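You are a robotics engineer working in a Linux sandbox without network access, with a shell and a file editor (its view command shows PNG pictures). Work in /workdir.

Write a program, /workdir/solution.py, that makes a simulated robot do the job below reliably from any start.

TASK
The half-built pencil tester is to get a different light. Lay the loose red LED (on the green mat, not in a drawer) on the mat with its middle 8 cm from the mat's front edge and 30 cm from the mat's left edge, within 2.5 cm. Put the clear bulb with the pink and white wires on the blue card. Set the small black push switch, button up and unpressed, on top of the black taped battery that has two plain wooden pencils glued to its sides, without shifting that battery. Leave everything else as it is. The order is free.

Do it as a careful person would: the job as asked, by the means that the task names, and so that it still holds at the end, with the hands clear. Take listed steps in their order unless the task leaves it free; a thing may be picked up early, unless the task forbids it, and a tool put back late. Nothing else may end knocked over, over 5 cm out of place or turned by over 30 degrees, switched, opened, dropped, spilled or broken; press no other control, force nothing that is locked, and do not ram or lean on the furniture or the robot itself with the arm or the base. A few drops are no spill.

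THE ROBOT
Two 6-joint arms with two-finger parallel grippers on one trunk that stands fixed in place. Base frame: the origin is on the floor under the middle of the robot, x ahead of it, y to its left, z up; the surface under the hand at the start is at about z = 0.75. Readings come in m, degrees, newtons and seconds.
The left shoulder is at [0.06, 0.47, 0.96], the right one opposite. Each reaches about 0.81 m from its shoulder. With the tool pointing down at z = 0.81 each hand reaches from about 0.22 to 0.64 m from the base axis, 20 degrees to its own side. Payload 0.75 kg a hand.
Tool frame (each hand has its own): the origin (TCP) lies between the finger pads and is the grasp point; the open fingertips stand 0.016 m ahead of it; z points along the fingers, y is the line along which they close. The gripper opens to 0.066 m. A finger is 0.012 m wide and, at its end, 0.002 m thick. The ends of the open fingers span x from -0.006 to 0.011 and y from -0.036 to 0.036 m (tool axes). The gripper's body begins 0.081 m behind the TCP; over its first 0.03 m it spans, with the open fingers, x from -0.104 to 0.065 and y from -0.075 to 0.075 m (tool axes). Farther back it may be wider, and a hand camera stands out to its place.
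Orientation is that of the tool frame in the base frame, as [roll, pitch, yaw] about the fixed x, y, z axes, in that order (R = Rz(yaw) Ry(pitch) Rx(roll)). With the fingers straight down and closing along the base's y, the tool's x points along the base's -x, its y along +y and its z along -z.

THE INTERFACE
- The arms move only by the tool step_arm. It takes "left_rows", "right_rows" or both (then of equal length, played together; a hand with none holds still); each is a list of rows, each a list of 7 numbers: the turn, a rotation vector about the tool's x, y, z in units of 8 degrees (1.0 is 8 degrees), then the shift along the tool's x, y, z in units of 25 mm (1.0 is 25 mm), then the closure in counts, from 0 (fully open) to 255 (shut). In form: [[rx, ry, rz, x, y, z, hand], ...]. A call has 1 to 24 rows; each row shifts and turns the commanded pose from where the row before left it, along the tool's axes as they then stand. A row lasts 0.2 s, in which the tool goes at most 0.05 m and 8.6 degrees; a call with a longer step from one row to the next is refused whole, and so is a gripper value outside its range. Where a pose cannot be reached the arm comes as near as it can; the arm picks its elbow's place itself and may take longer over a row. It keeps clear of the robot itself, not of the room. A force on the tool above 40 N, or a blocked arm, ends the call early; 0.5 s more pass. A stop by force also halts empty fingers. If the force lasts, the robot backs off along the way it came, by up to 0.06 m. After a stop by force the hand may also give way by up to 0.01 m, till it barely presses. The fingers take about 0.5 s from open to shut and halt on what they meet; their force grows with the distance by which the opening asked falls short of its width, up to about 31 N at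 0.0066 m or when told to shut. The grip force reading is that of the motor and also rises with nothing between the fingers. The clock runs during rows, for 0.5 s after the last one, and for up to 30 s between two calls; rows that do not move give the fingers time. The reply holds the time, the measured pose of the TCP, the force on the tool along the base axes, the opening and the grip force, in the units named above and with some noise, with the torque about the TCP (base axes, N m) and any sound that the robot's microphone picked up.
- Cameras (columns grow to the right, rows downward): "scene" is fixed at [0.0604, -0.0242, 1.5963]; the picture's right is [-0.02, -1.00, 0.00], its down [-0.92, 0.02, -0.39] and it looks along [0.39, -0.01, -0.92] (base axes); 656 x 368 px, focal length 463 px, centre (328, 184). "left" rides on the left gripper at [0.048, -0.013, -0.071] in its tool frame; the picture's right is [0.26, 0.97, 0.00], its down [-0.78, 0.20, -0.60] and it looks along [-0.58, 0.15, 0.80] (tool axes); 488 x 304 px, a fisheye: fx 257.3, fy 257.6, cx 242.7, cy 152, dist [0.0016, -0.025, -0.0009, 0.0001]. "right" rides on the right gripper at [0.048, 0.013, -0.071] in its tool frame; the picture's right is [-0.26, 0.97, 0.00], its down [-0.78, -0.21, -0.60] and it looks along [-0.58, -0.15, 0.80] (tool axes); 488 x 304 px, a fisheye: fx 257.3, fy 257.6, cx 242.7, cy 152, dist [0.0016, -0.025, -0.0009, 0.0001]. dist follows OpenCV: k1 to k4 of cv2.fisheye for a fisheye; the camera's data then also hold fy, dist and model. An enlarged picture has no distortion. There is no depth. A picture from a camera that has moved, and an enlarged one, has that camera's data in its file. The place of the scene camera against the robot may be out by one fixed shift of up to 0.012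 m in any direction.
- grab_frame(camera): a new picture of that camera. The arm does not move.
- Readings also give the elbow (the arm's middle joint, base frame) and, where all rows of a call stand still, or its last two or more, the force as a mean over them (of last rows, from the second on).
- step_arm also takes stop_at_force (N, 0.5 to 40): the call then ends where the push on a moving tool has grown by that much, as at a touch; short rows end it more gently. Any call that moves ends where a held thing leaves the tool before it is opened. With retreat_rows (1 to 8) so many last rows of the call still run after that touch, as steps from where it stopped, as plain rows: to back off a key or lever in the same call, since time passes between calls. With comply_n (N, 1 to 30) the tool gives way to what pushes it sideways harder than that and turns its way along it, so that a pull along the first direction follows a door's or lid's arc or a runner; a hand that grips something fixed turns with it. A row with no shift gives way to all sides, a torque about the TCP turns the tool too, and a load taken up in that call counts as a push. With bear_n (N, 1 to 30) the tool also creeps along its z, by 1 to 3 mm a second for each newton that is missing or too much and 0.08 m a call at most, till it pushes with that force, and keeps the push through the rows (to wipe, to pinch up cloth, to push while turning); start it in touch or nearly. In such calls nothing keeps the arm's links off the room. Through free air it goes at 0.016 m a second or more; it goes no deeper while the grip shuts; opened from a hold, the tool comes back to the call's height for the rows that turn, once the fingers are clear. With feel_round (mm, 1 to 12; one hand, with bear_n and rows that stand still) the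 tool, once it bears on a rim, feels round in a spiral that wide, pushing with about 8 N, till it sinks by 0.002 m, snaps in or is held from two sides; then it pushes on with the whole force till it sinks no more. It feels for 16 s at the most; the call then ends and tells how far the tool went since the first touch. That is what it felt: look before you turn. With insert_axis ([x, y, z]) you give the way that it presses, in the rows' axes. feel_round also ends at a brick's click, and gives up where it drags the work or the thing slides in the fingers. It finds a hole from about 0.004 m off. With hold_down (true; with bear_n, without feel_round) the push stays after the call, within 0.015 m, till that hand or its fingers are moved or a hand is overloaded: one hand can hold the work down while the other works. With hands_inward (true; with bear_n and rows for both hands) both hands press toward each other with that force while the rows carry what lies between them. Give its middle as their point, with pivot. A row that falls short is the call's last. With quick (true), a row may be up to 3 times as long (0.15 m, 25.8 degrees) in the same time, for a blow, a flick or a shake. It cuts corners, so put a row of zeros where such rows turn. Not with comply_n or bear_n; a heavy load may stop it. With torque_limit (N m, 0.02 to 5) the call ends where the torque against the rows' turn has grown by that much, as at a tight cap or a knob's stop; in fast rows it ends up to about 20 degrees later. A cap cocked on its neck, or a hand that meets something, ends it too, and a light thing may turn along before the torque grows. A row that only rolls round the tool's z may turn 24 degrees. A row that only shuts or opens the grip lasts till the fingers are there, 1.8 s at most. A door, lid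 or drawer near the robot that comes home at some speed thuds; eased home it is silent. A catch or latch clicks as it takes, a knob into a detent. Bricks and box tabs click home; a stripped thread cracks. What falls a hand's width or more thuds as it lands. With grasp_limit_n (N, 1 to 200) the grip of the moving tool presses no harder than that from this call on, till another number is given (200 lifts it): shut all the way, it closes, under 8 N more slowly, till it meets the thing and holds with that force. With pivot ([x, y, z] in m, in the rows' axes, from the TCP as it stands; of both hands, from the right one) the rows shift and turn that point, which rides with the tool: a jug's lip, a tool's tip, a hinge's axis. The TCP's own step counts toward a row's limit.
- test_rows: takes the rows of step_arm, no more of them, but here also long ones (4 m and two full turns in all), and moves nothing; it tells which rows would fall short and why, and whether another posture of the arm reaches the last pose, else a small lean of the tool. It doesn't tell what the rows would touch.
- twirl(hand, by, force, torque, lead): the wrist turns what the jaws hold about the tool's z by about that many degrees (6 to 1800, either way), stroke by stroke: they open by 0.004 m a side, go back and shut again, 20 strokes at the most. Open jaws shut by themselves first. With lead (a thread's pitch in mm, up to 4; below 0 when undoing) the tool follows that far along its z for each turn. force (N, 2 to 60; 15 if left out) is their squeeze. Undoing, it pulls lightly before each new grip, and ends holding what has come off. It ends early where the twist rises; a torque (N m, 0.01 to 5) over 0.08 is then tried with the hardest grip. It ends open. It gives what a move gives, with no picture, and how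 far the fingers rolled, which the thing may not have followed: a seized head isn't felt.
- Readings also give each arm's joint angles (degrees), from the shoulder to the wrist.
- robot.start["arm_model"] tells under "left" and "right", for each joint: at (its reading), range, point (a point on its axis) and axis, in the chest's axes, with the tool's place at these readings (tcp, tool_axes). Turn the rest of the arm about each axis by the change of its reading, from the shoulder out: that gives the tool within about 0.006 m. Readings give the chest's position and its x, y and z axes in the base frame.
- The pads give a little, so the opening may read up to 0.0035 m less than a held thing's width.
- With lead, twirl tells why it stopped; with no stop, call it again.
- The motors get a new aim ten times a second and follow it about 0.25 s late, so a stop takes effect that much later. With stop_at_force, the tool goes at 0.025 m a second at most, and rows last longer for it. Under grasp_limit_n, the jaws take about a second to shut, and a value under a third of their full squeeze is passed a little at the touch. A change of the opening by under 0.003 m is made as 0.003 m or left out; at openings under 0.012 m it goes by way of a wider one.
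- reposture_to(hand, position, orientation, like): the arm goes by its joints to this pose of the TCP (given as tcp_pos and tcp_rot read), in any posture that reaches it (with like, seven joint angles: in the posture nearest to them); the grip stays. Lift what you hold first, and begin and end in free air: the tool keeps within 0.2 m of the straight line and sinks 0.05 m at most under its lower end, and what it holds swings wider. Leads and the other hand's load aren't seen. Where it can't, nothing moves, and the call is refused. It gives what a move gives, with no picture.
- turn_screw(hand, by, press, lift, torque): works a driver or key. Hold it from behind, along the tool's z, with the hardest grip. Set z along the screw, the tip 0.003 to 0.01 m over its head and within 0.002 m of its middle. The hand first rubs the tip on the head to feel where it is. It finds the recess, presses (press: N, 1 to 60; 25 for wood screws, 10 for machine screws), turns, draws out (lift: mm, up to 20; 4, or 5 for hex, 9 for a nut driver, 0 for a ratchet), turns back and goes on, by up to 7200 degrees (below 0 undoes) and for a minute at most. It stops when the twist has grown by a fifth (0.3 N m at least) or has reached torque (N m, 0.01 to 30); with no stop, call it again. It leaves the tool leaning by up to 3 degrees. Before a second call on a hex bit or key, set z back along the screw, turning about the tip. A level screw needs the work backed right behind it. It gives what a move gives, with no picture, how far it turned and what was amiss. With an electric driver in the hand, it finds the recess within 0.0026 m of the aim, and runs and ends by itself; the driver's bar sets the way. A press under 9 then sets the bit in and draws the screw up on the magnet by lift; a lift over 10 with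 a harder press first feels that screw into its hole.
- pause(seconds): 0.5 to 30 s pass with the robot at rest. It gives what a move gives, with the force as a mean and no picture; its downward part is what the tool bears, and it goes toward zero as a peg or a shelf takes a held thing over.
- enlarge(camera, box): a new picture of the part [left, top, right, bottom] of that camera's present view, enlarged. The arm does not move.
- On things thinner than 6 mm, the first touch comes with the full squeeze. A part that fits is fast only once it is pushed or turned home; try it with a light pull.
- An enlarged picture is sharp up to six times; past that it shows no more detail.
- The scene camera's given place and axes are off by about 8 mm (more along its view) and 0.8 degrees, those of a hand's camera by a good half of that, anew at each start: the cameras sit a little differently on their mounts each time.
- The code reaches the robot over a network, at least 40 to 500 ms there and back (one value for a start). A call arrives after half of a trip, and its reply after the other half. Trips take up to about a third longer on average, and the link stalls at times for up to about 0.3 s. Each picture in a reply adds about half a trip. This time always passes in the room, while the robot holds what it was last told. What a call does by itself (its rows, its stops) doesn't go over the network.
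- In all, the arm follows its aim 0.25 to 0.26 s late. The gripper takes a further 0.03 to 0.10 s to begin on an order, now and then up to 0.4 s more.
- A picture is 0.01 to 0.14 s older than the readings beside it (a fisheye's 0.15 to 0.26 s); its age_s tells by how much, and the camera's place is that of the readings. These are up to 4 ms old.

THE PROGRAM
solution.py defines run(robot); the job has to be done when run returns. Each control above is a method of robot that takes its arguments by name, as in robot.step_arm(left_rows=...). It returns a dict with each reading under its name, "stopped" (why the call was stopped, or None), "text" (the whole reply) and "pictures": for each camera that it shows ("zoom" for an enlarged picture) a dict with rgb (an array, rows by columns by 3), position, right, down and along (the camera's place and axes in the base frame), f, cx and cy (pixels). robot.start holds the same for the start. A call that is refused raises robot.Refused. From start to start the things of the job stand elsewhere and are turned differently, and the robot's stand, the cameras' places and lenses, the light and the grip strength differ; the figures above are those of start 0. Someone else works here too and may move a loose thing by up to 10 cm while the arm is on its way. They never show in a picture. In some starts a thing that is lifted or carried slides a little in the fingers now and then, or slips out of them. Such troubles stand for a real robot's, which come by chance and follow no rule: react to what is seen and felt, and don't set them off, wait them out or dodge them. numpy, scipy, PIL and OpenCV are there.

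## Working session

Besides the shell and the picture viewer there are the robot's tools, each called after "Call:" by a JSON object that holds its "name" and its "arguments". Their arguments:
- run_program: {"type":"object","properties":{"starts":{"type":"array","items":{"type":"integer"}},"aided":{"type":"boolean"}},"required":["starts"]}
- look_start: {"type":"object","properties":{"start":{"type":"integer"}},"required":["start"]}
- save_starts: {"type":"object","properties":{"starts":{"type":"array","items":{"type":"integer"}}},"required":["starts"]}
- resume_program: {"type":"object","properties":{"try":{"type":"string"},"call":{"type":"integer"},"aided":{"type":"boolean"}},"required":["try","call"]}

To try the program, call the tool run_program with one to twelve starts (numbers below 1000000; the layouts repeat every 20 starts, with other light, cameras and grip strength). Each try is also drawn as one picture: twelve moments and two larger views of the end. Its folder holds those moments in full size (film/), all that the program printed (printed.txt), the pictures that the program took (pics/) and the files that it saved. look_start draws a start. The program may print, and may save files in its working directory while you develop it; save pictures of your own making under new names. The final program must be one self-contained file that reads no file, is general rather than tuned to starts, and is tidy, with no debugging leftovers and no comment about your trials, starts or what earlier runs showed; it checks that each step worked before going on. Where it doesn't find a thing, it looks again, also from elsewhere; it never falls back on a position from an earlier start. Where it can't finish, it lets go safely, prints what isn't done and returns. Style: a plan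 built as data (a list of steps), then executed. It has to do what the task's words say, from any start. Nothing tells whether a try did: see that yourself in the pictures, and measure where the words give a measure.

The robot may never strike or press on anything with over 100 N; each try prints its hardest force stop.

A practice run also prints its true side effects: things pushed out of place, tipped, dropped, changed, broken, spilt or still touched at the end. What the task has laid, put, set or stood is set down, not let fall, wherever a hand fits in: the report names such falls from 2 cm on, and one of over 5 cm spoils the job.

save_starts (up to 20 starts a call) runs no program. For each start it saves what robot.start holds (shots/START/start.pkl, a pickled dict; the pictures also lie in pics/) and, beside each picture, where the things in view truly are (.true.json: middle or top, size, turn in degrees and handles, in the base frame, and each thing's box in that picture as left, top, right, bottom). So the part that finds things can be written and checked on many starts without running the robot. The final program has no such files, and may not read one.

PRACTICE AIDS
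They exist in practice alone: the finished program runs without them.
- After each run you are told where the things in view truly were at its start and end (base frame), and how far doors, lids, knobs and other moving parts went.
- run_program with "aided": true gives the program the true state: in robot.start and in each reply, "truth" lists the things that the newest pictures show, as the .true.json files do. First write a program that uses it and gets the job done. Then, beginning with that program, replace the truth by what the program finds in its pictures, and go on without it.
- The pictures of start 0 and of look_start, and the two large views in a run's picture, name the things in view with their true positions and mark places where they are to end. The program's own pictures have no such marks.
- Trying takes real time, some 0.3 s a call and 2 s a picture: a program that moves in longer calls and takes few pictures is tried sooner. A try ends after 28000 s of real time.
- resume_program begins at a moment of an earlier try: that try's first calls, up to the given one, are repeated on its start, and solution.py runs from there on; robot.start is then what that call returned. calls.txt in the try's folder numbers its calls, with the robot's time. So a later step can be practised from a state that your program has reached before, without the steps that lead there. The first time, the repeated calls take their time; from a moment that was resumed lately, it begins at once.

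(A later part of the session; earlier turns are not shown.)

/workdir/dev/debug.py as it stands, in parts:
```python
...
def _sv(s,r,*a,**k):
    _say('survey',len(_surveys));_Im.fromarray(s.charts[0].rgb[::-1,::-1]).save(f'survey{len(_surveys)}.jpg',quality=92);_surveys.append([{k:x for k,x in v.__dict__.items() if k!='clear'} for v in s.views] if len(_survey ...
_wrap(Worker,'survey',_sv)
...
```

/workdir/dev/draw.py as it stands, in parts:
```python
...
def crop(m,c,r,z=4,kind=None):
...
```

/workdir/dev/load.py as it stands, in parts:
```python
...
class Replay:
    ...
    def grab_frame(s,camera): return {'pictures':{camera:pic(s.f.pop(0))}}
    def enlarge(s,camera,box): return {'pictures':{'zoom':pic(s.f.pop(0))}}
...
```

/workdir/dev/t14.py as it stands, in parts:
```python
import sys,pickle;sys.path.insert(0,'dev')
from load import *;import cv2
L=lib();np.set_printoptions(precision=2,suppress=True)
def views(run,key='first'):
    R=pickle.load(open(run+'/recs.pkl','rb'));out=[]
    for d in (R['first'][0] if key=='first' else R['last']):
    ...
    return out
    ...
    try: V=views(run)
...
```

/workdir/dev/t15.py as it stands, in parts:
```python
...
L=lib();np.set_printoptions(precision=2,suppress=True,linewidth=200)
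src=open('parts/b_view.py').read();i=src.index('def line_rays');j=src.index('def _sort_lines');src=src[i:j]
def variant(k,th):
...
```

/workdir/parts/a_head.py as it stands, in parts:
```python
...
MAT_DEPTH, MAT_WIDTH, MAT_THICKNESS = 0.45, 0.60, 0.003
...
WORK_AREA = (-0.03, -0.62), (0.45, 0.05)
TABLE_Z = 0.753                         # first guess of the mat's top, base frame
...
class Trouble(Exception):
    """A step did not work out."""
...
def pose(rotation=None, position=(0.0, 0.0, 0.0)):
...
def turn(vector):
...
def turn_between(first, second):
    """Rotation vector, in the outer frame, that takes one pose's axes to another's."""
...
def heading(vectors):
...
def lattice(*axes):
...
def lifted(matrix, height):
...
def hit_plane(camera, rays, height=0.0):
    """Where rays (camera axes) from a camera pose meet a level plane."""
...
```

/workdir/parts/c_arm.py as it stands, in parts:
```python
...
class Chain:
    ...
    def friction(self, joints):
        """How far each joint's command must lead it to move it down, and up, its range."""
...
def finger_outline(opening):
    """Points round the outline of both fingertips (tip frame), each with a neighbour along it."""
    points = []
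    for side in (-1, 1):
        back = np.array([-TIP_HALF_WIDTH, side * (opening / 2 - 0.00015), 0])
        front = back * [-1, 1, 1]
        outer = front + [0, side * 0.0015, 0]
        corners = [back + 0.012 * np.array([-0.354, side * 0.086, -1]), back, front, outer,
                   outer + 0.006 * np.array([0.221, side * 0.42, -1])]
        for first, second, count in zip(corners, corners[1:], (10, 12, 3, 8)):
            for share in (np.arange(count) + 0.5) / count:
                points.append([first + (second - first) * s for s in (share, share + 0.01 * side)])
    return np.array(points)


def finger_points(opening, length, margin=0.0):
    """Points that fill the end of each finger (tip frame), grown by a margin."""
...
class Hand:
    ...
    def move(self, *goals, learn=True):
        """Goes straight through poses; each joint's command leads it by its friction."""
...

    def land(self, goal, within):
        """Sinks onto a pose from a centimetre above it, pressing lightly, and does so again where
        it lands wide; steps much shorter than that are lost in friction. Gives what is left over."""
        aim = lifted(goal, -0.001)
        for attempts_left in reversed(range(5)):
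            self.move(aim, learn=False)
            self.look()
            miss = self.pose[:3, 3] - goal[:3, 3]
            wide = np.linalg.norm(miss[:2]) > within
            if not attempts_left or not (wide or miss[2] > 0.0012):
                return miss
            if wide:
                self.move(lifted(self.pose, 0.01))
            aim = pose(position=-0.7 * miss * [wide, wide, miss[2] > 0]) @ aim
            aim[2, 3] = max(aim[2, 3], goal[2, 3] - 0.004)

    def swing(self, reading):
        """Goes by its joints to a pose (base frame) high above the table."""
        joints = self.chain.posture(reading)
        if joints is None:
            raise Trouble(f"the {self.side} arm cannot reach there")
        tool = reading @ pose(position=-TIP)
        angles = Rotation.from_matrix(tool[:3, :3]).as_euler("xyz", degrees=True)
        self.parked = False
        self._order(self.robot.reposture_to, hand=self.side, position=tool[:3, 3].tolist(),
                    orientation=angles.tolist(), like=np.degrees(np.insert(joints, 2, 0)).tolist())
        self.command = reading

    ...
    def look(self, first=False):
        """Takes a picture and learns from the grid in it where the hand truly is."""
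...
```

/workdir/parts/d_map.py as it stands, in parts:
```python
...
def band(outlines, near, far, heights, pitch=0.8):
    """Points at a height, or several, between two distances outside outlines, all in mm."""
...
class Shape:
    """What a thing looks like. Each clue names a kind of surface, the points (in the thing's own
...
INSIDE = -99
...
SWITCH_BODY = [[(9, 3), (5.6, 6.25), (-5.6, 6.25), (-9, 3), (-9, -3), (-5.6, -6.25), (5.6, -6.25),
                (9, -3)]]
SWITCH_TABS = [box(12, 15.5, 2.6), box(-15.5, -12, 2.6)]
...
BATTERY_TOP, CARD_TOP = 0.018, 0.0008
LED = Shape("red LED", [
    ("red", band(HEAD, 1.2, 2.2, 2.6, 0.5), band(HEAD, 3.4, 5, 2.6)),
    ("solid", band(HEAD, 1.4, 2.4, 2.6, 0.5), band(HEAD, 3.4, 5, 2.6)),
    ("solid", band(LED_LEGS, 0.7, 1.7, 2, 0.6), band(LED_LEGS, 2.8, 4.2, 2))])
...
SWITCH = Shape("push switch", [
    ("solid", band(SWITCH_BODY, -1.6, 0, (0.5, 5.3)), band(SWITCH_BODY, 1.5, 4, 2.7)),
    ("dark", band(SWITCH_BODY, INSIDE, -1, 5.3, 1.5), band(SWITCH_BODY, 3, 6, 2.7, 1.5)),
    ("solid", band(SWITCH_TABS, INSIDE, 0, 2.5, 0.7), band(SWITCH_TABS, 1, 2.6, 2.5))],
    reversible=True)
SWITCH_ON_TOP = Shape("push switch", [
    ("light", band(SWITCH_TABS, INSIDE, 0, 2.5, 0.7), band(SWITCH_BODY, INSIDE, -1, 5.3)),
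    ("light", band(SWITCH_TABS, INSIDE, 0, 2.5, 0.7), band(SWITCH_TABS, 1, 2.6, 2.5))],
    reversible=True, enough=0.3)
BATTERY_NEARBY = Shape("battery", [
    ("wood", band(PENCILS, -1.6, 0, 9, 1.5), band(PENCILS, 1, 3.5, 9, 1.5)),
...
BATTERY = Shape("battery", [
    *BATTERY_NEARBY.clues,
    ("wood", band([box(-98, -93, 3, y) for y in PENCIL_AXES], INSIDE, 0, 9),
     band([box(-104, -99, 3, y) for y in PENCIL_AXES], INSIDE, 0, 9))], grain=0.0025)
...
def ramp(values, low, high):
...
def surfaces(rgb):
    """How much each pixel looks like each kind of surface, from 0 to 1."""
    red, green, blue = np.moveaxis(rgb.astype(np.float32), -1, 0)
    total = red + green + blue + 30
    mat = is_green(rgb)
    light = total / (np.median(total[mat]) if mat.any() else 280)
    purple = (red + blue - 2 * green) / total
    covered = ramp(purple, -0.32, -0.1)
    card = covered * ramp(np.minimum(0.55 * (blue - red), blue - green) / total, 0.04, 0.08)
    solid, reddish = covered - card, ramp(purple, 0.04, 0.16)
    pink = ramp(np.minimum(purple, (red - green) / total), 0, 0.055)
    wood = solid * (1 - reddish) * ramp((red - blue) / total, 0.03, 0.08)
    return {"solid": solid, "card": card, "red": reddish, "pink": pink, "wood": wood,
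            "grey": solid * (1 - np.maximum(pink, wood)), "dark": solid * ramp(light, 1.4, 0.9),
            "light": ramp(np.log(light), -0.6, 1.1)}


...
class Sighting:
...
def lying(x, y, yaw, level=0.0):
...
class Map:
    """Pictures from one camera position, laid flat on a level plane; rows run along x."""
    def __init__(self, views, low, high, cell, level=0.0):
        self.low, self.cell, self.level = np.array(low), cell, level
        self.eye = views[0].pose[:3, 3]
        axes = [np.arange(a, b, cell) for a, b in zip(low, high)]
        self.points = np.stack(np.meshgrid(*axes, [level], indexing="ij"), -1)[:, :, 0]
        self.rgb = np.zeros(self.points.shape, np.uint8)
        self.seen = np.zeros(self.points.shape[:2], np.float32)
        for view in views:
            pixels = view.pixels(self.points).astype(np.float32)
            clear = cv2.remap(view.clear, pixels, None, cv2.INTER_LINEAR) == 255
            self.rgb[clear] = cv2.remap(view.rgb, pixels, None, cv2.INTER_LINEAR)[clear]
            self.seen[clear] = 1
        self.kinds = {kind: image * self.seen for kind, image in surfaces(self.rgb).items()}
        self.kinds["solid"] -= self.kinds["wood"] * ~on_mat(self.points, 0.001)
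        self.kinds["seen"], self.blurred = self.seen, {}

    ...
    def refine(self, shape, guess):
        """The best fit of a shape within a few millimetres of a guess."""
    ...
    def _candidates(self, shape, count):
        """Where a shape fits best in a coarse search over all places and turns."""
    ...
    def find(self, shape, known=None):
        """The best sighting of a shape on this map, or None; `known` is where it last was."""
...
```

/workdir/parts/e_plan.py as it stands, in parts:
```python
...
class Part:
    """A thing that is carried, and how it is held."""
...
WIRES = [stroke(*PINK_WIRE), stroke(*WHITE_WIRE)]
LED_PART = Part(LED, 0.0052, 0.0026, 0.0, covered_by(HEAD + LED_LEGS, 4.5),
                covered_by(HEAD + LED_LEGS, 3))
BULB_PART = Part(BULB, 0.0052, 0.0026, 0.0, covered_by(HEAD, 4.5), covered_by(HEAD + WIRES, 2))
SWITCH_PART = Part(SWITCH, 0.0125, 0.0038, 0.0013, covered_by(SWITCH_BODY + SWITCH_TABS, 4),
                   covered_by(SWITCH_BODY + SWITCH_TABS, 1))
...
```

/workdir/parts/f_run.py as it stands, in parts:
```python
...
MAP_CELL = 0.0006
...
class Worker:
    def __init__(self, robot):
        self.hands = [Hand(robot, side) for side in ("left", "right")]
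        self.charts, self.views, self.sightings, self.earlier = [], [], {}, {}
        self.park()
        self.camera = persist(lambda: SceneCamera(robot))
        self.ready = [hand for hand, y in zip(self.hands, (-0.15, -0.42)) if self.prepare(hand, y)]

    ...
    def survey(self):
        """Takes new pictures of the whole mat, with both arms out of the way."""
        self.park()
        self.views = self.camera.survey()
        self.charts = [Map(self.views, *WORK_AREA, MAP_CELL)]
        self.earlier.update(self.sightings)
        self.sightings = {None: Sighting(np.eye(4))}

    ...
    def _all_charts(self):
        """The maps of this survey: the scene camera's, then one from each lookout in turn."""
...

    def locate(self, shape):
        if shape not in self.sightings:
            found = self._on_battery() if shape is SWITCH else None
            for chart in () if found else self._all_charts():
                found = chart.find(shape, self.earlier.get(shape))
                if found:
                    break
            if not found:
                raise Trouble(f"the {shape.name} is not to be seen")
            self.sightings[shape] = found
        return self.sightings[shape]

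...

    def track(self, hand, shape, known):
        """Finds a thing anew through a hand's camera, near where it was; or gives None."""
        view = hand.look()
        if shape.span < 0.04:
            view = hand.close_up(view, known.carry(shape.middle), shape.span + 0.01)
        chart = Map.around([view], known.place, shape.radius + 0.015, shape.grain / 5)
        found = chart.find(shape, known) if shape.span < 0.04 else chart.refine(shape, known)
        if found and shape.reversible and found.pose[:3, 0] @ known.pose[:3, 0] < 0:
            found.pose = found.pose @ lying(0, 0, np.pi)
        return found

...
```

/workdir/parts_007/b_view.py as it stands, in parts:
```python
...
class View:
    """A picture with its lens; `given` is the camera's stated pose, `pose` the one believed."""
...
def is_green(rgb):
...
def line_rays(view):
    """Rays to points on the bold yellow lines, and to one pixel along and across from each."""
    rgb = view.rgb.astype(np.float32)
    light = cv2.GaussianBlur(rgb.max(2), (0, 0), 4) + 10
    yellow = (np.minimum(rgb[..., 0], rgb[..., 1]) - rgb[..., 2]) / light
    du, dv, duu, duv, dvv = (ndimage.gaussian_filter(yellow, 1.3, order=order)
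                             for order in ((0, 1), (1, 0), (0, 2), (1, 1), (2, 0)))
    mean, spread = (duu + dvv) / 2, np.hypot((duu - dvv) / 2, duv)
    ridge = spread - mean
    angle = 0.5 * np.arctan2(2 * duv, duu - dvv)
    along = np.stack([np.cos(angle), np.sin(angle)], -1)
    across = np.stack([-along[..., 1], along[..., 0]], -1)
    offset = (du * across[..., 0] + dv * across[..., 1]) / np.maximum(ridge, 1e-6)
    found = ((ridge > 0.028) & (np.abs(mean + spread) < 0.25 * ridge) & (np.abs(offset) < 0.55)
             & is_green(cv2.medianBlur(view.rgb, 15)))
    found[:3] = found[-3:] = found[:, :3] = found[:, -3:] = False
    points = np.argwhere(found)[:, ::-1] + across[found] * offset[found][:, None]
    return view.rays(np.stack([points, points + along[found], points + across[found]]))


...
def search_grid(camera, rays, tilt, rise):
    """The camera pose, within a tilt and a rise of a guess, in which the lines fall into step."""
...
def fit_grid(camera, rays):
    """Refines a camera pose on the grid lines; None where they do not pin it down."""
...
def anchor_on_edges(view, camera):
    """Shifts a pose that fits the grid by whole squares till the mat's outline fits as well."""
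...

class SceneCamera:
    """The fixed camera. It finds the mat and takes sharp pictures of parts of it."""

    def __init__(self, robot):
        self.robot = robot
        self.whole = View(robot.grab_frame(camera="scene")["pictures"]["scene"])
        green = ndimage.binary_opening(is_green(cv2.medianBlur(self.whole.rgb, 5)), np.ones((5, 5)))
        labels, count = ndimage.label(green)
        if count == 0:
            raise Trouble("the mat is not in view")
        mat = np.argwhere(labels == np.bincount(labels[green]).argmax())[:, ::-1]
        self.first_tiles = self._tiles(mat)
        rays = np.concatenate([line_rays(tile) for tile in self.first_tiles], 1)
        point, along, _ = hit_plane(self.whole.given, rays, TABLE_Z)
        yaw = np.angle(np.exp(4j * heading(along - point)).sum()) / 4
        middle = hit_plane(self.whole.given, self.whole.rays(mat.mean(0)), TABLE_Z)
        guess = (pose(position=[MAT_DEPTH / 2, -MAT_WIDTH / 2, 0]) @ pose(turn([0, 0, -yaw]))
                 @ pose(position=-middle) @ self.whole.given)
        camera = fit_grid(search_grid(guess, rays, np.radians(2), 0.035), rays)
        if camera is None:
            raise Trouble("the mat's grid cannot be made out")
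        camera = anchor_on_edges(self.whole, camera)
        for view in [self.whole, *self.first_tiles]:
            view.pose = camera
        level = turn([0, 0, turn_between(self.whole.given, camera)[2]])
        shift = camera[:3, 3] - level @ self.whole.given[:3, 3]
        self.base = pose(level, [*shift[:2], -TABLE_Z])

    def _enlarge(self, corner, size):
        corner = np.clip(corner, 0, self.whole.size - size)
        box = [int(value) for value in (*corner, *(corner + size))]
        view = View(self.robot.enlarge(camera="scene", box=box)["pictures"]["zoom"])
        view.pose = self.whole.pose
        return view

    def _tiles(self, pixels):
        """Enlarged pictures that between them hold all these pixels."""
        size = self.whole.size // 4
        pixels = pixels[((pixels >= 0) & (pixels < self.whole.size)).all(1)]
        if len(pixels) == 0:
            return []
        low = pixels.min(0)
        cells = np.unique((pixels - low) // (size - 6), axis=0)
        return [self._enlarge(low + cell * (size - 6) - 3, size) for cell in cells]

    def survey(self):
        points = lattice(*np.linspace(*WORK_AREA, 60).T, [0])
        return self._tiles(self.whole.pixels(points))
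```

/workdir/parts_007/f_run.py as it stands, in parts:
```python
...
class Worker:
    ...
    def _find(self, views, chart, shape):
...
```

```bash
cd /workdir; python3 - <<'E'
def sub(f,a,b,n=1):
    s=open(f).read(); assert s.count(a)>=1,(f,a); open(f,'w').write(s.replace(a,b) if n==0 else s.replace(a,b,n))
A,B,C,D,E_,F=['parts/'+x for x in('a_head.py','b_view.py','c_arm.py','d_map.py','e_plan.py','f_run.py')]
sub(B,'ridge > 0.028','ridge > 0.04')
s=open(B).read()
i=s.index('class SceneCamera:')
s=s[:i]+'''class SceneCamera:
    """The fixed camera. It finds the mat and takes sharp pictures of it."""

    def __init__(self, robot):
        self.robot = robot
        self.whole = View(robot.grab_frame(camera="scene")["pictures"]["scene"])
        green = ndimage.binary_opening(is_green(cv2.medianBlur(self.whole.rgb, 5)), np.ones((5, 5)))
        labels, count = ndimage.label(green)
        if count == 0:
            raise Trouble("the mat is not in view")
        mat = np.argwhere(labels == np.bincount(labels[green]).argmax())[:, ::-1]
        rays = np.concatenate([line_rays(tile) for tile in self._tiles(mat)], 1)
        point, along, _ = hit_plane(self.whole.given, rays, TABLE_Z)
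        yaw = np.angle(np.exp(4j * heading(along - point)).sum()) / 4
        middle = hit_plane(self.whole.given, self.whole.rays(mat.mean(0)), TABLE_Z)
        guess = (pose(position=[MAT_DEPTH / 2, -MAT_WIDTH / 2, 0]) @ pose(turn([0, 0, -yaw]))
                 @ pose(position=-middle) @ self.whole.given)
        camera = fit_grid(search_grid(guess, rays, np.radians(2), 0.035), rays)
        if camera is None:
            raise Trouble("the mat's grid cannot be made out")
        self.whole.pose = camera = anchor_on_edges(self.whole, camera)
        level = turn([0, 0, turn_between(self.whole.given, camera)[2]])
        shift = camera[:3, 3] - level @ self.whole.given[:3, 3]
        self.base = pose(level, [*shift[:2], -TABLE_Z])

    def _enlarge(self, corner, size):
        corner = np.clip(corner, 0, self.whole.size - size)
        box = [int(value) for value in (*corner, *(corner + size))]
        return View(self.robot.enlarge(camera="scene", box=box)["pictures"]["zoom"])

    def _tiles(self, pixels):
        """Enlarged pictures that between them hold all these pixels."""
        size = self.whole.size // 4
        pixels = pixels[((pixels >= 0) & (pixels < self.whole.size)).all(1)]
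        low = pixels.min(0)
        cells = np.unique((pixels - low) // (size - 6), axis=0)
        return [self._enlarge(low + cell * (size - 6) - 3, size) for cell in cells]

    def survey(self):
        """Pictures of the work area, with the camera placed anew in case the mat has slid."""
        views = self._tiles(self.whole.pixels(lattice(*np.linspace(*WORK_AREA, 60).T, [0])))
        rays = np.concatenate([line_rays(view)[:, ::4] for view in views], 1)
        camera = fit_grid(self.whole.pose, rays)
        for view in [*views, self.whole]:
            view.pose = self.whole.pose if camera is None else camera
        return views


'''
open(B,'w').write(s)
s=open(C).read()
i,j=s.index('    def land(self'),s.index('    def swing(self')
s=s[:i]+'''    def land(self, goal, within):
        """Sinks onto a pose from a centimetre above it, and does so again where it lands wide, as
        much shorter steps are lost in friction. It hardly presses, lest it drag the mat along.
        Gives what is left over."""
        aim, before = goal, np.inf
        for attempts_left in reversed(range(5)):
            self.move(aim, learn=False)
            self.look()
            miss = self.pose[:3, 3] - goal[:3, 3]
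            wide, high = np.linalg.norm(miss[:2]) > within, 0.0013 < miss[2] < before - 0.0003
            if not (attempts_left and (wide or high)):
                return miss
            if wide:
                self.move(lifted(self.pose, 0.01))
            aim = pose(position=-0.7 * miss * [wide, wide, high]) @ aim
            aim[2, 3] = max(aim[2, 3], goal[2, 3] - 0.003)
            before = np.inf if wide else miss[2]

'''+s[j:]
open(C,'w').write(s)
sub(C,'''    return np.array(points)


def finger_points''','''    return np.array(points) - [0, 0, 0.0007]


def finger_points''')
sub(E_,'Part(LED, 0.0052, 0.0026, 0.0,','Part(LED, 0.0052, 0.0026, 0.0,')
sub(E_,'0.0038, 0.0013,','0.0038, 0.001,')
E
python3 - <<'E'
import sys;sys.path.insert(0,'/workdir/dev')
from load import *
f=sorted(glob.glob('/workdir/runs/006_start4/pics/*_zoom.png'));print(len(f),[ (os.path.basename(g)[:3],Image.open(g).size[1]) for g in f[-16:]])
print(os.listdir('/workdir/runs/006_start4'))
import pickle
R=pickle.load(open('/workdir/runs/006_start4/recs.pkl','rb'));print(type(R))
E
```

```text
67 [('200', 488), ('207', 488), ('216', 488), ('225', 488), ('229', 488), ('238', 488), ('250', 488), ('256', 368), ('257', 368), ('258', 368), ('259', 368), ('260', 368), ('261', 368), ('262', 368), ('263', 368), ('264', 368)]
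['log.txt', 'film', 'survey1.jpg', 'survey2.jpg', 'calls.txt', 'solution.py', 'survey0.jpg', 'tracks.jpg', 'recs.pkl', 'printed.txt', 'survey3.jpg', 'pics', 'film.png']
<class 'dict'>
```

```bash
cd /workdir; python3 - <<'E'
from PIL import Image;import numpy as np
a=Image.open('runs/006_start4/survey3.jpg');print(a.size)
# mat (x,y)->(row,col)
r=int((0.45-0.203)/0.0006);c=int((0.05+0.232)/0.0006)
b=a.crop((c-90,r-90,c+90,r+90)).resize((488,488),Image.BICUBIC)
ims=[np.array(b)]+[np.array(Image.open(f'runs/006_start4/pics/{k}_zoom.png').convert('RGB')) for k in (238,250)]
Image.fromarray(np.hstack(ims)).save('v/a.png')
E
```

```text
(1117, 800)
```

View /workdir/v/a.png

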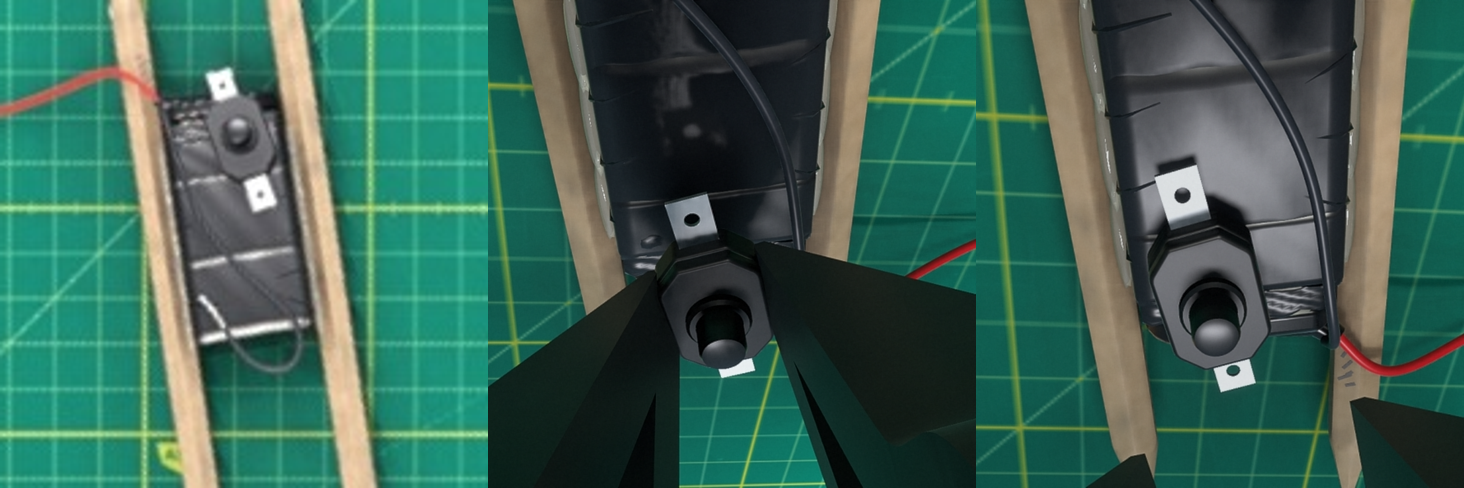

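```bash
cd /workdir; python3 - <<'E'
def sub(f,a,b,n=1):
    s=open(f).read(); assert s.count(a)>=1,(f,a); open(f,'w').write(s.replace(a,b) if n==0 else s.replace(a,b,n))
A,B,C,D,E_,F=['parts/'+x for x in('a_head.py','b_view.py','c_arm.py','d_map.py','e_plan.py','f_run.py')]
s=open(D).read()
i,j=s.index('SWITCH_ON_TOP = Shape('),s.index('BATTERY_NEARBY = Shape(')
s=s[:i]+'''SWITCH_ON_TOP = Shape("push switch", [
    ("silver", band([tab], INSIDE, 0, 2.5, 0.7), around) for tab in SWITCH_TABS
    for around in (band(SWITCH_BODY, INSIDE, -1, 5.3), band([tab], 1, 2.6, 2.5))],
    reversible=True, enough=0.27)
'''+s[j:]
open(D,'w').write(s)
sub(D,'''"light": ramp(np.log(light), -0.6, 1.1)}''','''"silver": grey * ramp(light, 0.9, 2.6)}''')
sub(D,'''"grey": solid * (1 - np.maximum(pink, wood)), "dark": solid * ramp(light, 1.4, 0.9),
            ''','''"grey": grey, "dark": solid * ramp(light, 1.4, 0.9),
            ''')
sub(D,'''    return {"solid": solid,''','''    grey = solid * (1 - np.maximum(pink, wood))
    return {"solid": solid,''')
E
cat > dev/t16.py <<'E'
import sys,pickle;sys.path.insert(0,'dev')
from t14 import *
ims=[]
for run in sys.argv[1:]:
  out=run[-7:]
  for key in('first','last'):
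    try: V=views(run,key)
    except Exception as e: continue
    if not V: continue
    m=L.Map(V,*L.WORK_AREA,0.0006);b=m.refine(L.BATTERY,L.Sighting(L.lying(0.203,-0.232,0.157)))
    top=L.lifted(b.pose,L.BATTERY_TOP);c=L.Map.around(V,top[:3,3],0.045,0.0003);sh=L.SWITCH_ON_TOP
    f=max([c.refine(sh,g) for g in c._candidates(sh,6)],key=lambda f:f.score);rel=np.linalg.inv(b.pose)@f.pose
    out+=f' | {key} {f.score:.2f} {(rel[:2,3]*1000).round(1)} {np.degrees(L.heading(rel[:2,0])):.0f}'
    if key=='last': ims.append(np.vstack([c.rgb[::-1,::-1],np.repeat((c.kinds['silver'][::-1,::-1,None]*255).astype(np.uint8),3,2)])[:600,:300])
  print(out)
Image.fromarray(np.hstack([cv2.resize(i,(240,480)) for i in ims[:8]])).save('v/a.png')
E
python3 dev/t16.py runs/007* runs/008*;  cat parts/*.py dev/debug.py > solution.py
```

```text
start20 | first 0.32 [8.7 6.5] -2 | last 0.32 [8.8 6.7] -3
start21 | first 0.35 [37.2  7.5] 27 | last 0.35 [37.6  6.7] -157
start22 | first 0.30 [36.7  3.9] 36 | last 0.35 [39.1 -7.9] -3
start23 | first 0.22 [6.9 5.6] 164 | last 0.20 [7.3 5.9] -15
start25 | first 0.27 [8.4 8.4] 0 | last 0.26 [8.2 8.3] -1
start27 | first 0.31 [-37.4  -8.4] 17 | last 0.31 [-36.6   5.7] 156
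start26
start31 | first 0.21 [-4.7  4.6] -13 | last 0.20 [-4.7  5.1] -14
start32 | first 0.24 [8.9 8.8] 179 | last 0.24 [8.6 8.8] -1
start35 | first 0.15 [3.3 2. ] -158 | last 0.14 [-9.9 -4.1] -11
start43 | first 0.19 [ 5.4 -5.2] -11 | last 0.19 [ 5.4 -4.7] 168
start45 | first 0.30 [37.2  5. ] 34 | last 0.32 [37.   5.9] -146
```

View /workdir/v/a.png

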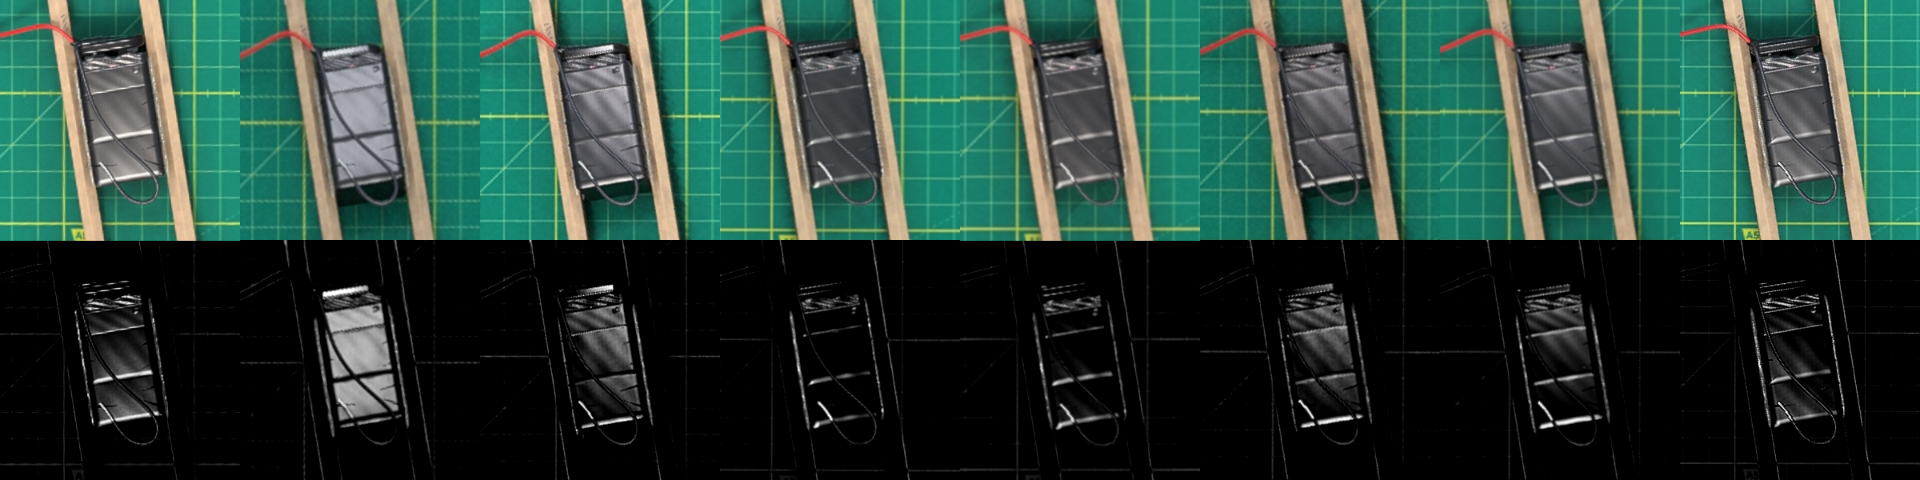

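```bash
cd /workdir; sed -i 's/reversible=True, enough=0.27)/reversible=True, enough=0.42)/' parts/d_map.py; cat parts/*.py dev/debug.py > solution.py
```

```text
(no output)
```

```bash
cd /workdir; python3 - <<'E'
def sub(f,a,b,n=1):
    s=open(f).read(); assert s.count(a)>=1,(f,a); open(f,'w').write(s.replace(a,b) if n==0 else s.replace(a,b,n))
A,B,C,D,E_,F=['parts/'+x for x in('a_head.py','b_view.py','c_arm.py','d_map.py','e_plan.py','f_run.py')]
sub(D,'enough=0.42)','enough=0.25)')
s=open(F).read()
i,j=s.index('    def locate(self'),s.index('    def track(self')
s=s[:i]+'''    def _find(self, chart, shape):
        found = chart.find(shape, self.earlier.get(shape))
        if not found and shape is SWITCH:
            top = lifted(self.locate(BATTERY).pose, BATTERY_TOP)
            found = Map.around(chart.views, top[:3, 3], 0.05, 0.0003).find(SWITCH_ON_TOP)
        return found

    def locate(self, shape):
        if shape not in self.sightings:
            finds = (self._find(chart, shape) for chart in self._all_charts())
            self.sightings[shape] = next(filter(None, finds), None)
        if not self.sightings[shape]:
            raise Trouble(f"the {shape.name} is not to be seen")
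        return self.sightings[shape]

'''+s[j:]
open(F,'w').write(s)
sub(F,'''        self.views = self.camera.survey()
        self.charts = [Map(self.views, *WORK_AREA, MAP_CELL)]''','''        self.charts = [Map(self.camera.survey(), *WORK_AREA, MAP_CELL)]''')
sub(F,'self.charts, self.views, self.sightings, self.earlier = [], [], {}, {}','self.charts, self.sightings, self.earlier = [], {}, {}')
sub(D,'''        self.eye = views[0].pose[:3, 3]''','''        self.views, self.eye = views, views[0].pose[:3, 3]''')
sub('dev/debug.py','for v in s.views]','for v in s.charts[0].views]')
sub('dev/debug.py',"_last['views']=s.views","_last['views']=s.charts[0].views")
E
cat parts/*.py dev/debug.py > solution.py; python3 -c "import solution"
```

```text
(no output)
```

Call:
{"name": "run_program", "arguments": {"starts": [26,35,43,45,21]}}

```text
start 26: the program ran to its end; ended at 351 s after 393 calls; force stops 0; side effects: none; picture: runs/009_start26/film.png
truly, at the start (base frame, m): push switch middle [0.512, -0.127, 0.756], turned 3.0 degrees; taped battery middle [0.477, 0.023, 0.762], turned -81.0 degrees; release card middle [0.37, -0.19, 0.753], turned -90.0 degrees; led middle [0.342, 0.107, 0.756], turned -90.0 degrees; craft mat top [0.424, -0.045, 0.753], turned -90.0 degrees; pencil middle [0.423, -0.29, 0.756], turned -2.0 degrees; pencil middle [0.428, -0.32, 0.756], turned 2.0 degrees; glued pencil middle [0.46, 0.038, 0.762], turned 9.0 degrees; brass wool tin middle [0.47, -0.376, 0.766], turned -90.0 degrees; wire middle [0.469, 0.025, 0.772]; glued pencil middle [0.464, 0.003, 0.762], turned 9.0 degrees; battery clip middle [0.503, 0.027, 0.762], turned -81.0 degrees; wire middle [0.517, 0.109, 0.756]; craft mat middle [0.499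, -0.045, 0.751], turned -90.0 degrees; finished pencil tester middle [0.491, 0.331, 0.762], turned -15.0 degrees; soldering iron stand middle [0.465, -0.54, 0.773], turned -90.0 degrees
truly, at the end (base frame, m): push switch middle [0.455, -0.168, 0.756], turned -7.0 degrees; taped battery middle [0.477, 0.023, 0.762], turned -81.0 degrees; release card middle [0.369, -0.19, 0.753], turned -90.0 degrees; led middle [0.355, -0.045, 0.756], turned -89.0 degrees; craft mat top [0.424, -0.045, 0.753], turned -90.0 degrees; soldering iron middle [0.464, -0.556, 0.784], turned -90.0 degrees; soldering iron stand middle [0.465, -0.54, 0.773], turned -90.0 degrees; brass wool tin middle [0.47, -0.376, 0.766], turned -90.0 degrees; pencil middle [0.428, -0.32, 0.756], turned 2.0 degrees; pencil middle [0.423, -0.29, 0.756], turned -2.0 degrees; wire middle [0.361, -0.213, 0.754]; finished pencil tester middle [0.491, 0.331, 0.762], turned -15.0 degrees; wire middle [0.368, -0.205, 0.755]; glue gun trigger middle [0.654, -0.492, 0.765], slid to -0.0 (shut 0.0, open 0.01); solder reel middle [0.621, -0.658, 0.762], turned -70.0 degrees; hot glue gun middle [0.652, -0.475, 0.765], turned -128.0 degrees
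truly, parts that move: push switch button slides from 0 (shut) to 2 (open) mm: -0 at the start, -0 to -0 on the way, -0 at the end; glue gun trigger slides from 0 (shut) to 10 (open) mm: -0 at the start, -0 to -0 on the way, -0 at the end; tester button slides from 0 (shut) to 2 (open) mm: -0 at the start, -0 to -0 on the way, -0 at the end
Trying to set the push switch on the battery: the push switch is no longer where it was.
Trying to set the push switch on the battery: the battery is no longer where it was.
Trying to set the push switch on the battery: the battery is no longer where it was.
Trying to set the push switch on the battery: the battery is no longer where it was.
Trying to set the push switch on the battery: the battery is no longer where it was.
Not done: set the push switch on the battery.

start 35: the program ran to its end; ended at 330 s after 317 calls; force stops 0; side effects: none; picture: runs/009_start35/film.png
truly, at the start (base frame, m): push switch middle [0.461, -0.073, 0.756], turned -156.0 degrees; taped battery middle [0.427, 0.073, 0.762], turned -81.0 degrees; release card middle [0.32, -0.14, 0.753], turned -90.0 degrees; led middle [0.296, 0.118, 0.756], turned -90.0 degrees; craft mat top [0.374, 0.005, 0.753], turned -90.0 degrees; pencil middle [0.373, -0.24, 0.756], turned -2.0 degrees; pencil middle [0.378, -0.27, 0.756], turned 2.0 degrees; brass wool tin middle [0.42, -0.325, 0.766], turned -90.0 degrees; wire middle [0.419, 0.075, 0.772]; glued pencil middle [0.41, 0.087, 0.762], turned 9.0 degrees; wire middle [0.467, 0.159, 0.756]; battery clip middle [0.453, 0.077, 0.762], turned -81.0 degrees; glued pencil middle [0.414, 0.053, 0.762], turned 9.0 degrees; wire middle [0.471, -0.087, 0.755]; wire middle [0.462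, -0.072, 0.754]; craft mat middle [0.449, 0.005, 0.751], turned -90.0 degrees
truly, at the end (base frame, m): push switch middle [0.438, 0.073, 0.774], turned -161.0 degrees; taped battery middle [0.427, 0.073, 0.762], turned -81.0 degrees; wired led middle [0.317, -0.124, 0.757], turned 50.0 degrees; release card middle [0.32, -0.14, 0.753], turned -90.0 degrees; craft mat top [0.374, 0.005, 0.753], turned -90.0 degrees; soldering iron middle [0.414, -0.507, 0.784], turned -90.0 degrees; beech block middle [0.403, 0.611, 0.754], turned -103.0 degrees; soldering iron stand middle [0.415, -0.49, 0.773], turned -90.0 degrees; acrylic bar middle [0.437, 0.594, 0.752], turned -88.0 degrees; steel bar middle [0.471, 0.618, 0.752], turned -96.0 degrees; tester button middle [0.439, 0.376, 0.777], slid to -0.0 (shut 0.0, open 0.002); glass test dish middle [0.445, 0.72, 0.765], turned -90.0 degrees; finished pencil tester middle [0.441, 0.381, 0.762], turned -15.0 degrees; brass wool tin middle [0.42, -0.325, 0.766], turned -90.0 degrees; copper strip middle [0.505, 0.6, 0.751], turned -81.0 degrees; pencil middle [0.378, -0.27, 0.756], turned 2.0 degrees
truly, parts that move: tester button slides from 0 (shut) to 2 (open) mm: -0 at the start, -0 to -0 on the way, -0 at the end; push switch button slides from 0 (shut) to 2 (open) mm: -0 at the start, -0 to -0 on the way, -0 at the end; shavings drawer slides from 0 (shut) to 48 (open) mm: -0 at the start, -0 to -0 on the way, -0 at the end; sharpener power switch turns from -10 (shut) to 10 (open) degrees: -10 at the start, -10 to -10 on the way, -10 at the end; lamp button slides from 0 (shut) to 3 (open) mm: -0 at the start, -0 to -0 on the way, -0 at the end
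Trying to set the push switch on the battery: the left camera does not make out the mat's grid.
Trying to set the push switch on the battery: the left camera does not make out the mat's grid.
Trying to set the push switch on the battery: the left camera does not make out the mat's grid.
Trying to set the push switch on the battery: the left camera does not make out the mat's grid.
Trying to set the push switch on the battery: the left camera does not make out the mat's grid.
Not done: set the push switch on the battery.

start 43: the program ran to its end; ended at 263 s after 220 calls; force stops 0; side effects: none; picture: runs/009_start43/film.png
truly, at the start (base frame, m): push switch middle [0.534, -0.058, 0.756], turned -109.0 degrees; taped battery middle [0.477, 0.073, 0.762], turned -81.0 degrees; release card middle [0.37, -0.14, 0.753], turned -90.0 degrees; led middle [0.404, 0.222, 0.756], turned -90.0 degrees; craft mat top [0.424, 0.005, 0.753], turned -90.0 degrees; pencil middle [0.423, -0.24, 0.756], turned -2.0 degrees; pencil middle [0.428, -0.27, 0.756], turned 2.0 degrees; wire middle [0.469, 0.075, 0.772]; glued pencil middle [0.46, 0.087, 0.762], turned 9.0 degrees; glued pencil middle [0.464, 0.053, 0.762], turned 9.0 degrees; brass wool tin middle [0.47, -0.326, 0.766], turned -90.0 degrees; battery clip middle [0.503, 0.077, 0.762], turned -81.0 degrees; wire middle [0.517, 0.159, 0.756]; craft mat middle [0.499, 0.005, 0.751], turned -90.0 degrees; finished pencil tester middle [0.491, 0.381, 0.762], turned -15.0 degrees; soldering iron stand middle [0.465, -0.49, 0.773], turned -90.0 degrees
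truly, at the end (base frame, m): push switch middle [0.487, 0.069, 0.774], turned 9.0 degrees; taped battery middle [0.477, 0.072, 0.762], turned -81.0 degrees; release card middle [0.368, -0.138, 0.753], turned -90.0 degrees; craft mat top [0.424, 0.005, 0.753], turned -90.0 degrees; soldering iron middle [0.464, -0.507, 0.784], turned -90.0 degrees; beech block middle [0.453, 0.611, 0.754], turned -103.0 degrees; soldering iron stand middle [0.465, -0.49, 0.773], turned -90.0 degrees; acrylic bar middle [0.487, 0.594, 0.752], turned -88.0 degrees; steel bar middle [0.521, 0.618, 0.752], turned -96.0 degrees; glass test dish middle [0.495, 0.72, 0.765], turned -90.0 degrees; tester button middle [0.489, 0.376, 0.777], slid to -0.0 (shut 0.0, open 0.002); brass wool tin middle [0.47, -0.326, 0.766], turned -90.0 degrees; finished pencil tester middle [0.491, 0.381, 0.762], turned -15.0 degrees; copper strip middle [0.555, 0.6, 0.751], turned -81.0 degrees; pencil middle [0.428, -0.27, 0.756], turned 2.0 degrees; pencil middle [0.423, -0.24, 0.756], turned -2.0 degrees
truly, parts that move: shavings drawer slides from 0 (shut) to 48 (open) mm: -0 at the start, -0 to -0 on the way, -0 at the end; push switch button slides from 0 (shut) to 2 (open) mm: -0 at the start, -0 to -0 on the way, -0 at the end; tester button slides from 0 (shut) to 2 (open) mm: -0 at the start, -0 to -0 on the way, -0 at the end
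Trying to set the push switch on the battery: the push switch is no longer where it was.

start 45: the program ran to its end; ended at 208 s after 173 calls; force stops 0; side effects: none; picture: runs/009_start45/film.png
truly, at the start (base frame, m): push switch middle [0.51, 0.031, 0.756], turned 64.0 degrees; taped battery middle [0.477, 0.173, 0.762], turned -81.0 degrees; release card middle [0.37, -0.04, 0.753], turned -90.0 degrees; led middle [0.41, 0.36, 0.756], turned -90.0 degrees; craft mat top [0.424, 0.105, 0.753], turned -90.0 degrees; pencil middle [0.423, -0.14, 0.756], turned -2.0 degrees; pencil middle [0.428, -0.17, 0.756], turned 2.0 degrees; glued pencil middle [0.46, 0.187, 0.762], turned 9.0 degrees; wire middle [0.469, 0.175, 0.772]; brass wool tin middle [0.47, -0.226, 0.766], turned -90.0 degrees; glued pencil middle [0.464, 0.153, 0.762], turned 9.0 degrees; wire middle [0.517, 0.259, 0.756]; craft mat middle [0.499, 0.105, 0.751], turned -90.0 degrees; finished pencil tester middle [0.491, 0.481, 0.762], turned -15.0 degrees; battery meter middle [0.62, 0.485, 0.762], turned -98.0 degrees; soldering iron stand middle [0.465, -0.39, 0.773], turned -90.0 degrees
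truly, at the end (base frame, m): push switch middle [0.489, 0.173, 0.774], turned -162.0 degrees; taped battery middle [0.477, 0.173, 0.762], turned -81.0 degrees; wired led middle [0.366, -0.024, 0.756], turned 49.0 degrees; release card middle [0.368, -0.038, 0.753], turned -90.0 degrees; craft mat top [0.425, 0.105, 0.753], turned -90.0 degrees; soldering iron middle [0.464, -0.407, 0.784], turned -90.0 degrees; finished pencil tester middle [0.491, 0.481, 0.762], turned -15.0 degrees; soldering iron stand middle [0.465, -0.39, 0.773], turned -90.0 degrees; beech block middle [0.453, 0.711, 0.754], turned -103.0 degrees; acrylic bar middle [0.487, 0.694, 0.752], turned -88.0 degrees; steel bar middle [0.521, 0.718, 0.752], turned -96.0 degrees; copper strip middle [0.555, 0.7, 0.751], turned -81.0 degrees; glass test dish middle [0.495, 0.82, 0.765], turned -90.0 degrees; brass wool tin middle [0.47, -0.226, 0.766], turned -90.0 degrees; solder reel middle [0.621, -0.509, 0.762], turned -70.0 degrees; battery meter middle [0.62, 0.485, 0.762], turned -98.0 degrees
truly, parts that move: tester button slides from 0 (shut) to 2 (open) mm: -0 at the start, -0 to -0 on the way, -0 at the end; push switch button slides from 0 (shut) to 2 (open) mm: -0 at the start, -0 to -0 on the way, -0 at the end; shavings drawer slides from 0 (shut) to 48 (open) mm: -0 at the start, -0 to -0 on the way, -0 at the end
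Trying to set the push switch on the battery: the push switch is no longer where it was.

start 21: the program ran to its end; ended at 242 s after 216 calls; force stops 0; side effects: none; picture: runs/009_start21/film.png
truly, at the start (base frame, m): push switch middle [0.462, -0.056, 0.756], turned -58.0 degrees; taped battery middle [0.427, 0.073, 0.762], turned -81.0 degrees; release card middle [0.32, -0.14, 0.753], turned -90.0 degrees; led middle [0.322, 0.233, 0.756], turned -90.0 degrees; craft mat top [0.374, 0.005, 0.753], turned -90.0 degrees; wire middle [0.419, 0.075, 0.772]; glued pencil middle [0.41, 0.087, 0.762], turned 9.0 degrees; wire middle [0.467, 0.159, 0.756]; battery clip middle [0.453, 0.077, 0.762], turned -81.0 degrees; glued pencil middle [0.414, 0.053, 0.762], turned 9.0 degrees; push switch button middle [0.462, -0.056, 0.762], slid to -0.0 (shut 0.0, open 0.002); pencil middle [0.373, -0.24, 0.756], turned -2.0 degrees; pencil middle [0.378, -0.27, 0.756], turned 2.0 degrees; craft mat middle [0.449, 0.005, 0.751], turned -90.0 degrees; brass wool tin middle [0.42, -0.326, 0.766], turned -90.0 degrees; finished pencil tester middle [0.441, 0.381, 0.762], turned -15.0 degrees
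truly, at the end (base frame, m): push switch middle [0.433, 0.072, 0.774], turned 19.0 degrees; taped battery middle [0.425, 0.076, 0.762], turned -81.0 degrees; wired led middle [0.313, -0.125, 0.756], turned 70.0 degrees; release card middle [0.32, -0.14, 0.753], turned -90.0 degrees; craft mat top [0.374, 0.005, 0.753], turned -90.0 degrees; soldering iron middle [0.414, -0.507, 0.784], turned -90.0 degrees; beech block middle [0.403, 0.611, 0.754], turned -103.0 degrees; soldering iron stand middle [0.415, -0.49, 0.773], turned -90.0 degrees; acrylic bar middle [0.437, 0.594, 0.752], turned -88.0 degrees; steel bar middle [0.471, 0.618, 0.752], turned -96.0 degrees; glass test dish middle [0.445, 0.72, 0.765], turned -90.0 degrees; brass wool tin middle [0.42, -0.326, 0.766], turned -90.0 degrees; copper strip middle [0.505, 0.6, 0.751], turned -81.0 degrees; finished pencil tester middle [0.441, 0.381, 0.762], turned -15.0 degrees; pencil middle [0.378, -0.27, 0.756], turned 2.0 degrees; water beaker middle [0.44, 0.825, 0.796], turned -90.0 degrees
truly, parts that move: push switch button slides from 0 (shut) to 2 (open) mm: -0 at the start, -0 to -0 on the way, -0 at the end; tester button slides from 0 (shut) to 2 (open) mm: -0 at the start, -0 to -0 on the way, -0 at the end; shavings drawer slides from 0 (shut) to 48 (open) mm: -0 at the start, -0 to -0 on the way, -0 at the end; sharpener power switch turns from -10 (shut) to 10 (open) degrees: -10 at the start, -10 to -10 on the way, -10 at the end; lamp button slides from 0 (shut) to 3 (open) mm: -0 at the start, -0 to -0 on the way, -0 at the end
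Trying to set the push switch on the battery: the left camera does not make out the mat's grid.
Trying to set the push switch on the battery: the left camera does not make out the mat's grid.
Trying to set the push switch on the battery: the left camera does not make out the mat's grid.
```

```bash
cd /workdir; awk '/PLAN push/{f=1} f' runs/009_start21/log.txt | grep -v "find" | cut -c1-110 | head -75; echo; grep -E "PLAN|track.*batt" runs/009_start26/log.txt | cut -c1-110
```

```text
PLAN push switch left lean -30 skew 0 open 24 spot [ 8.  -3.5 18. ] -170 battery
open 0.0235 -> 0.0233
  look [-3.  -2.6 -0.8] [0.1 0.7 0.6]
153s move l 1 to [ 239.8 -363.2   39.4] 122 miss [0.4 0.2 0.2] 0.1deg op 23.3
  look [-1.8  0.1 -0.4] [ 0.1  0.3 -0.5]
  track 9 push switch [ 238.3 -360.6    0. ] 122 sc 0.74 d [0.  0.2 0. ] 0
155s move l 1 to [ 239.8 -363.    25.4] 122 miss [-0.7  0.5 -1.2] 0.2deg op 23.3
  track 10 push switch [ 238.  -360.4    0. ] 122 sc 0.66 d [-0.3  0.2  0. ] 0
158s move l 1 to [ 239.5 -362.8   13.4] 122 miss [-0.4  0.5 -2.2] 0.3deg op 23.3
  track 11 push switch [ 239. -361.    0.] 124 sc 0.60 d [ 1.  -0.6  0. ] 3
160s move l 1 to [ 240.5 -363.3    3.4] 124 miss [-1.4  0.9 -1.1] 0.3deg op 23.3
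LAND [-1.5  0.8 -0.8]
open 0 -> 0.0122
164s move l 1 to [ 239.6 -362.9   14.7] 124 miss [-0.9  0.3 -1.9] 0.3deg op 12.2
168s move l 10 to [ 248.  -327.3   22.6] 149 miss [ 0.4 -0.5  1.1] 0.1deg op 12.2
  look [ 1.2 -1.2  2.6] [-0.2 -0.3 -0. ]
171s move l 9 to [ 240.2 -281.7   17.7] 174 miss [ 0.2 -1.3  1.5] 0.4deg op 12.2
  look [ 1.8 -1.   2.4] [-0.2 -0.2 -0.2]
175s move l 9 to [ 212.6 -233.8   32.7] -161 miss [-0.3 -0.5  0.4] 0.4deg op 12.2
  look [ 2.1 -0.1  1.5] [ 0.1 -0.4 -0. ]
  track 12 battery [ 201.5 -232.6    0. ] 9 sc 0.38 d [-1.  -0.4  0. ] -0
  track 13 push switch [ 189.  -230.1   31.9] 144 sc 0.45 d [-23.7   5.    0. ] -55
179s move l 1 to [ 212.6 -233.8   28.7] -161 miss [ 0.2 -1.4  2. ] 0.6deg op 12.2
181s move l 1 to [ 212.6 -233.8   20.7] -161 miss [ 0.4 -0.9  0.6] 0.4deg op 12.2
LAND [ 0.1 -1.   0.5]
open 0.0215 -> 0.0211
184s move l 1 to [ 212.5 -234.7   50.4] -161 miss [-1.   0.1 -0.3] 0.3deg op 21.1
  track 14 push switch [ 209.9 -232.5   18. ] -162 sc 0.66 d [-1.   1.9  0. ] -1
survey 3
PLAN push switch left lean -8 skew 0 open 24 spot [ 8.  -3.5 18. ] 10 battery
open 0.0235 -> 0.0241
!! look the left camera does not make out the mat's grid
!! advance Trouble("the left camera does not make out the mat's grid")
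survey 4
PLAN push switch left lean -8 skew 0 open 24 spot [ 8.  -3.5 18. ] 10 battery
open 0.0235 -> 0.0241
!! look the left camera does not make out the mat's grid
!! advance Trouble("the left camera does not make out the mat's grid")
survey 5
PLAN push switch left lean -8 skew 0 open 24 spot [ 8.  -3.5 18. ] 10 battery
open 0.0235 -> 0.0241
!! look the left camera does not make out the mat's grid
!! advance Trouble("the left camera does not make out the mat's grid")
survey 6
end 237.3

PLAN wired bulb right lean -23 skew 0 open 16 spot [24.   0.   0.8] -40 blue card
PLAN red LED left lean -16 skew 0 open 16 spot [  80.  -313.7    0. ] -90 None
PLAN push switch right lean -30 skew 0 open 24 spot [ 8.  -3.5 18. ] 10 battery
PLAN push switch right lean -30 skew 0 open 24 spot [ 8.  -3.5 18. ] 10 battery
  track 13 battery [ 201.5 -233.2    0. ] 9 sc 0.27 d [-1.3 -1.6  0. ] -0
PLAN push switch right lean -30 skew 0 open 24 spot [ 8.  -3.5 18. ] 10 battery
  track 18 battery [ 199.6 -233.6    0. ] 9 sc 0.26 d [-3.2 -1.6  0. ] -0
PLAN push switch right lean -30 skew 0 open 24 spot [ 8.  -3.5 18. ] 10 battery
  track 23 battery [ 207.  -230.2    0. ] 9 sc 0.32 d [4.2 1.8 0. ] -0
PLAN push switch right lean -30 skew 0 open 24 spot [ 8.  -3.5 18. ] 10 battery
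  track 28 battery [ 200.4 -233.6    0. ] 9 sc 0.31 d [-2.4 -1.6  0. ] 0
```

```bash
cd /workdir; python3 - <<'E'
from PIL import Image;import numpy as np
for r in ('21','26','35'):
    a=np.array(Image.open(f'runs/009_start{r}/tracks.jpg'));print(a.shape)
import re
ims=[]
for r in ('21','26','35','43','45'):
    a=np.array(Image.open(f'runs/009_start{r}/tracks.jpg'))
    L=[l for l in open(f'runs/009_start{r}/log.txt') if 'track' in l]
    k=[i for i,l in enumerate(L) if 'battery' in l]
    ks=[k[0]]+([k[-1]+1,k[-1]+2] if r!='26' else [k[0]-1])
    for i in ks:
        if i<len(L): ims.append(a[i//7*300:i//7*300+300,i%7*300:i%7*300+300])
ims+=[ims[0]*0]*(-len(ims)%5)
Image.fromarray(np.vstack([np.hstack(ims[i:i+5]) for i in range(0,len(ims),5)])).save('v/a.png')
E
```

```text
(900, 2100, 3)
(1500, 2100, 3)
(900, 2100, 3)
```

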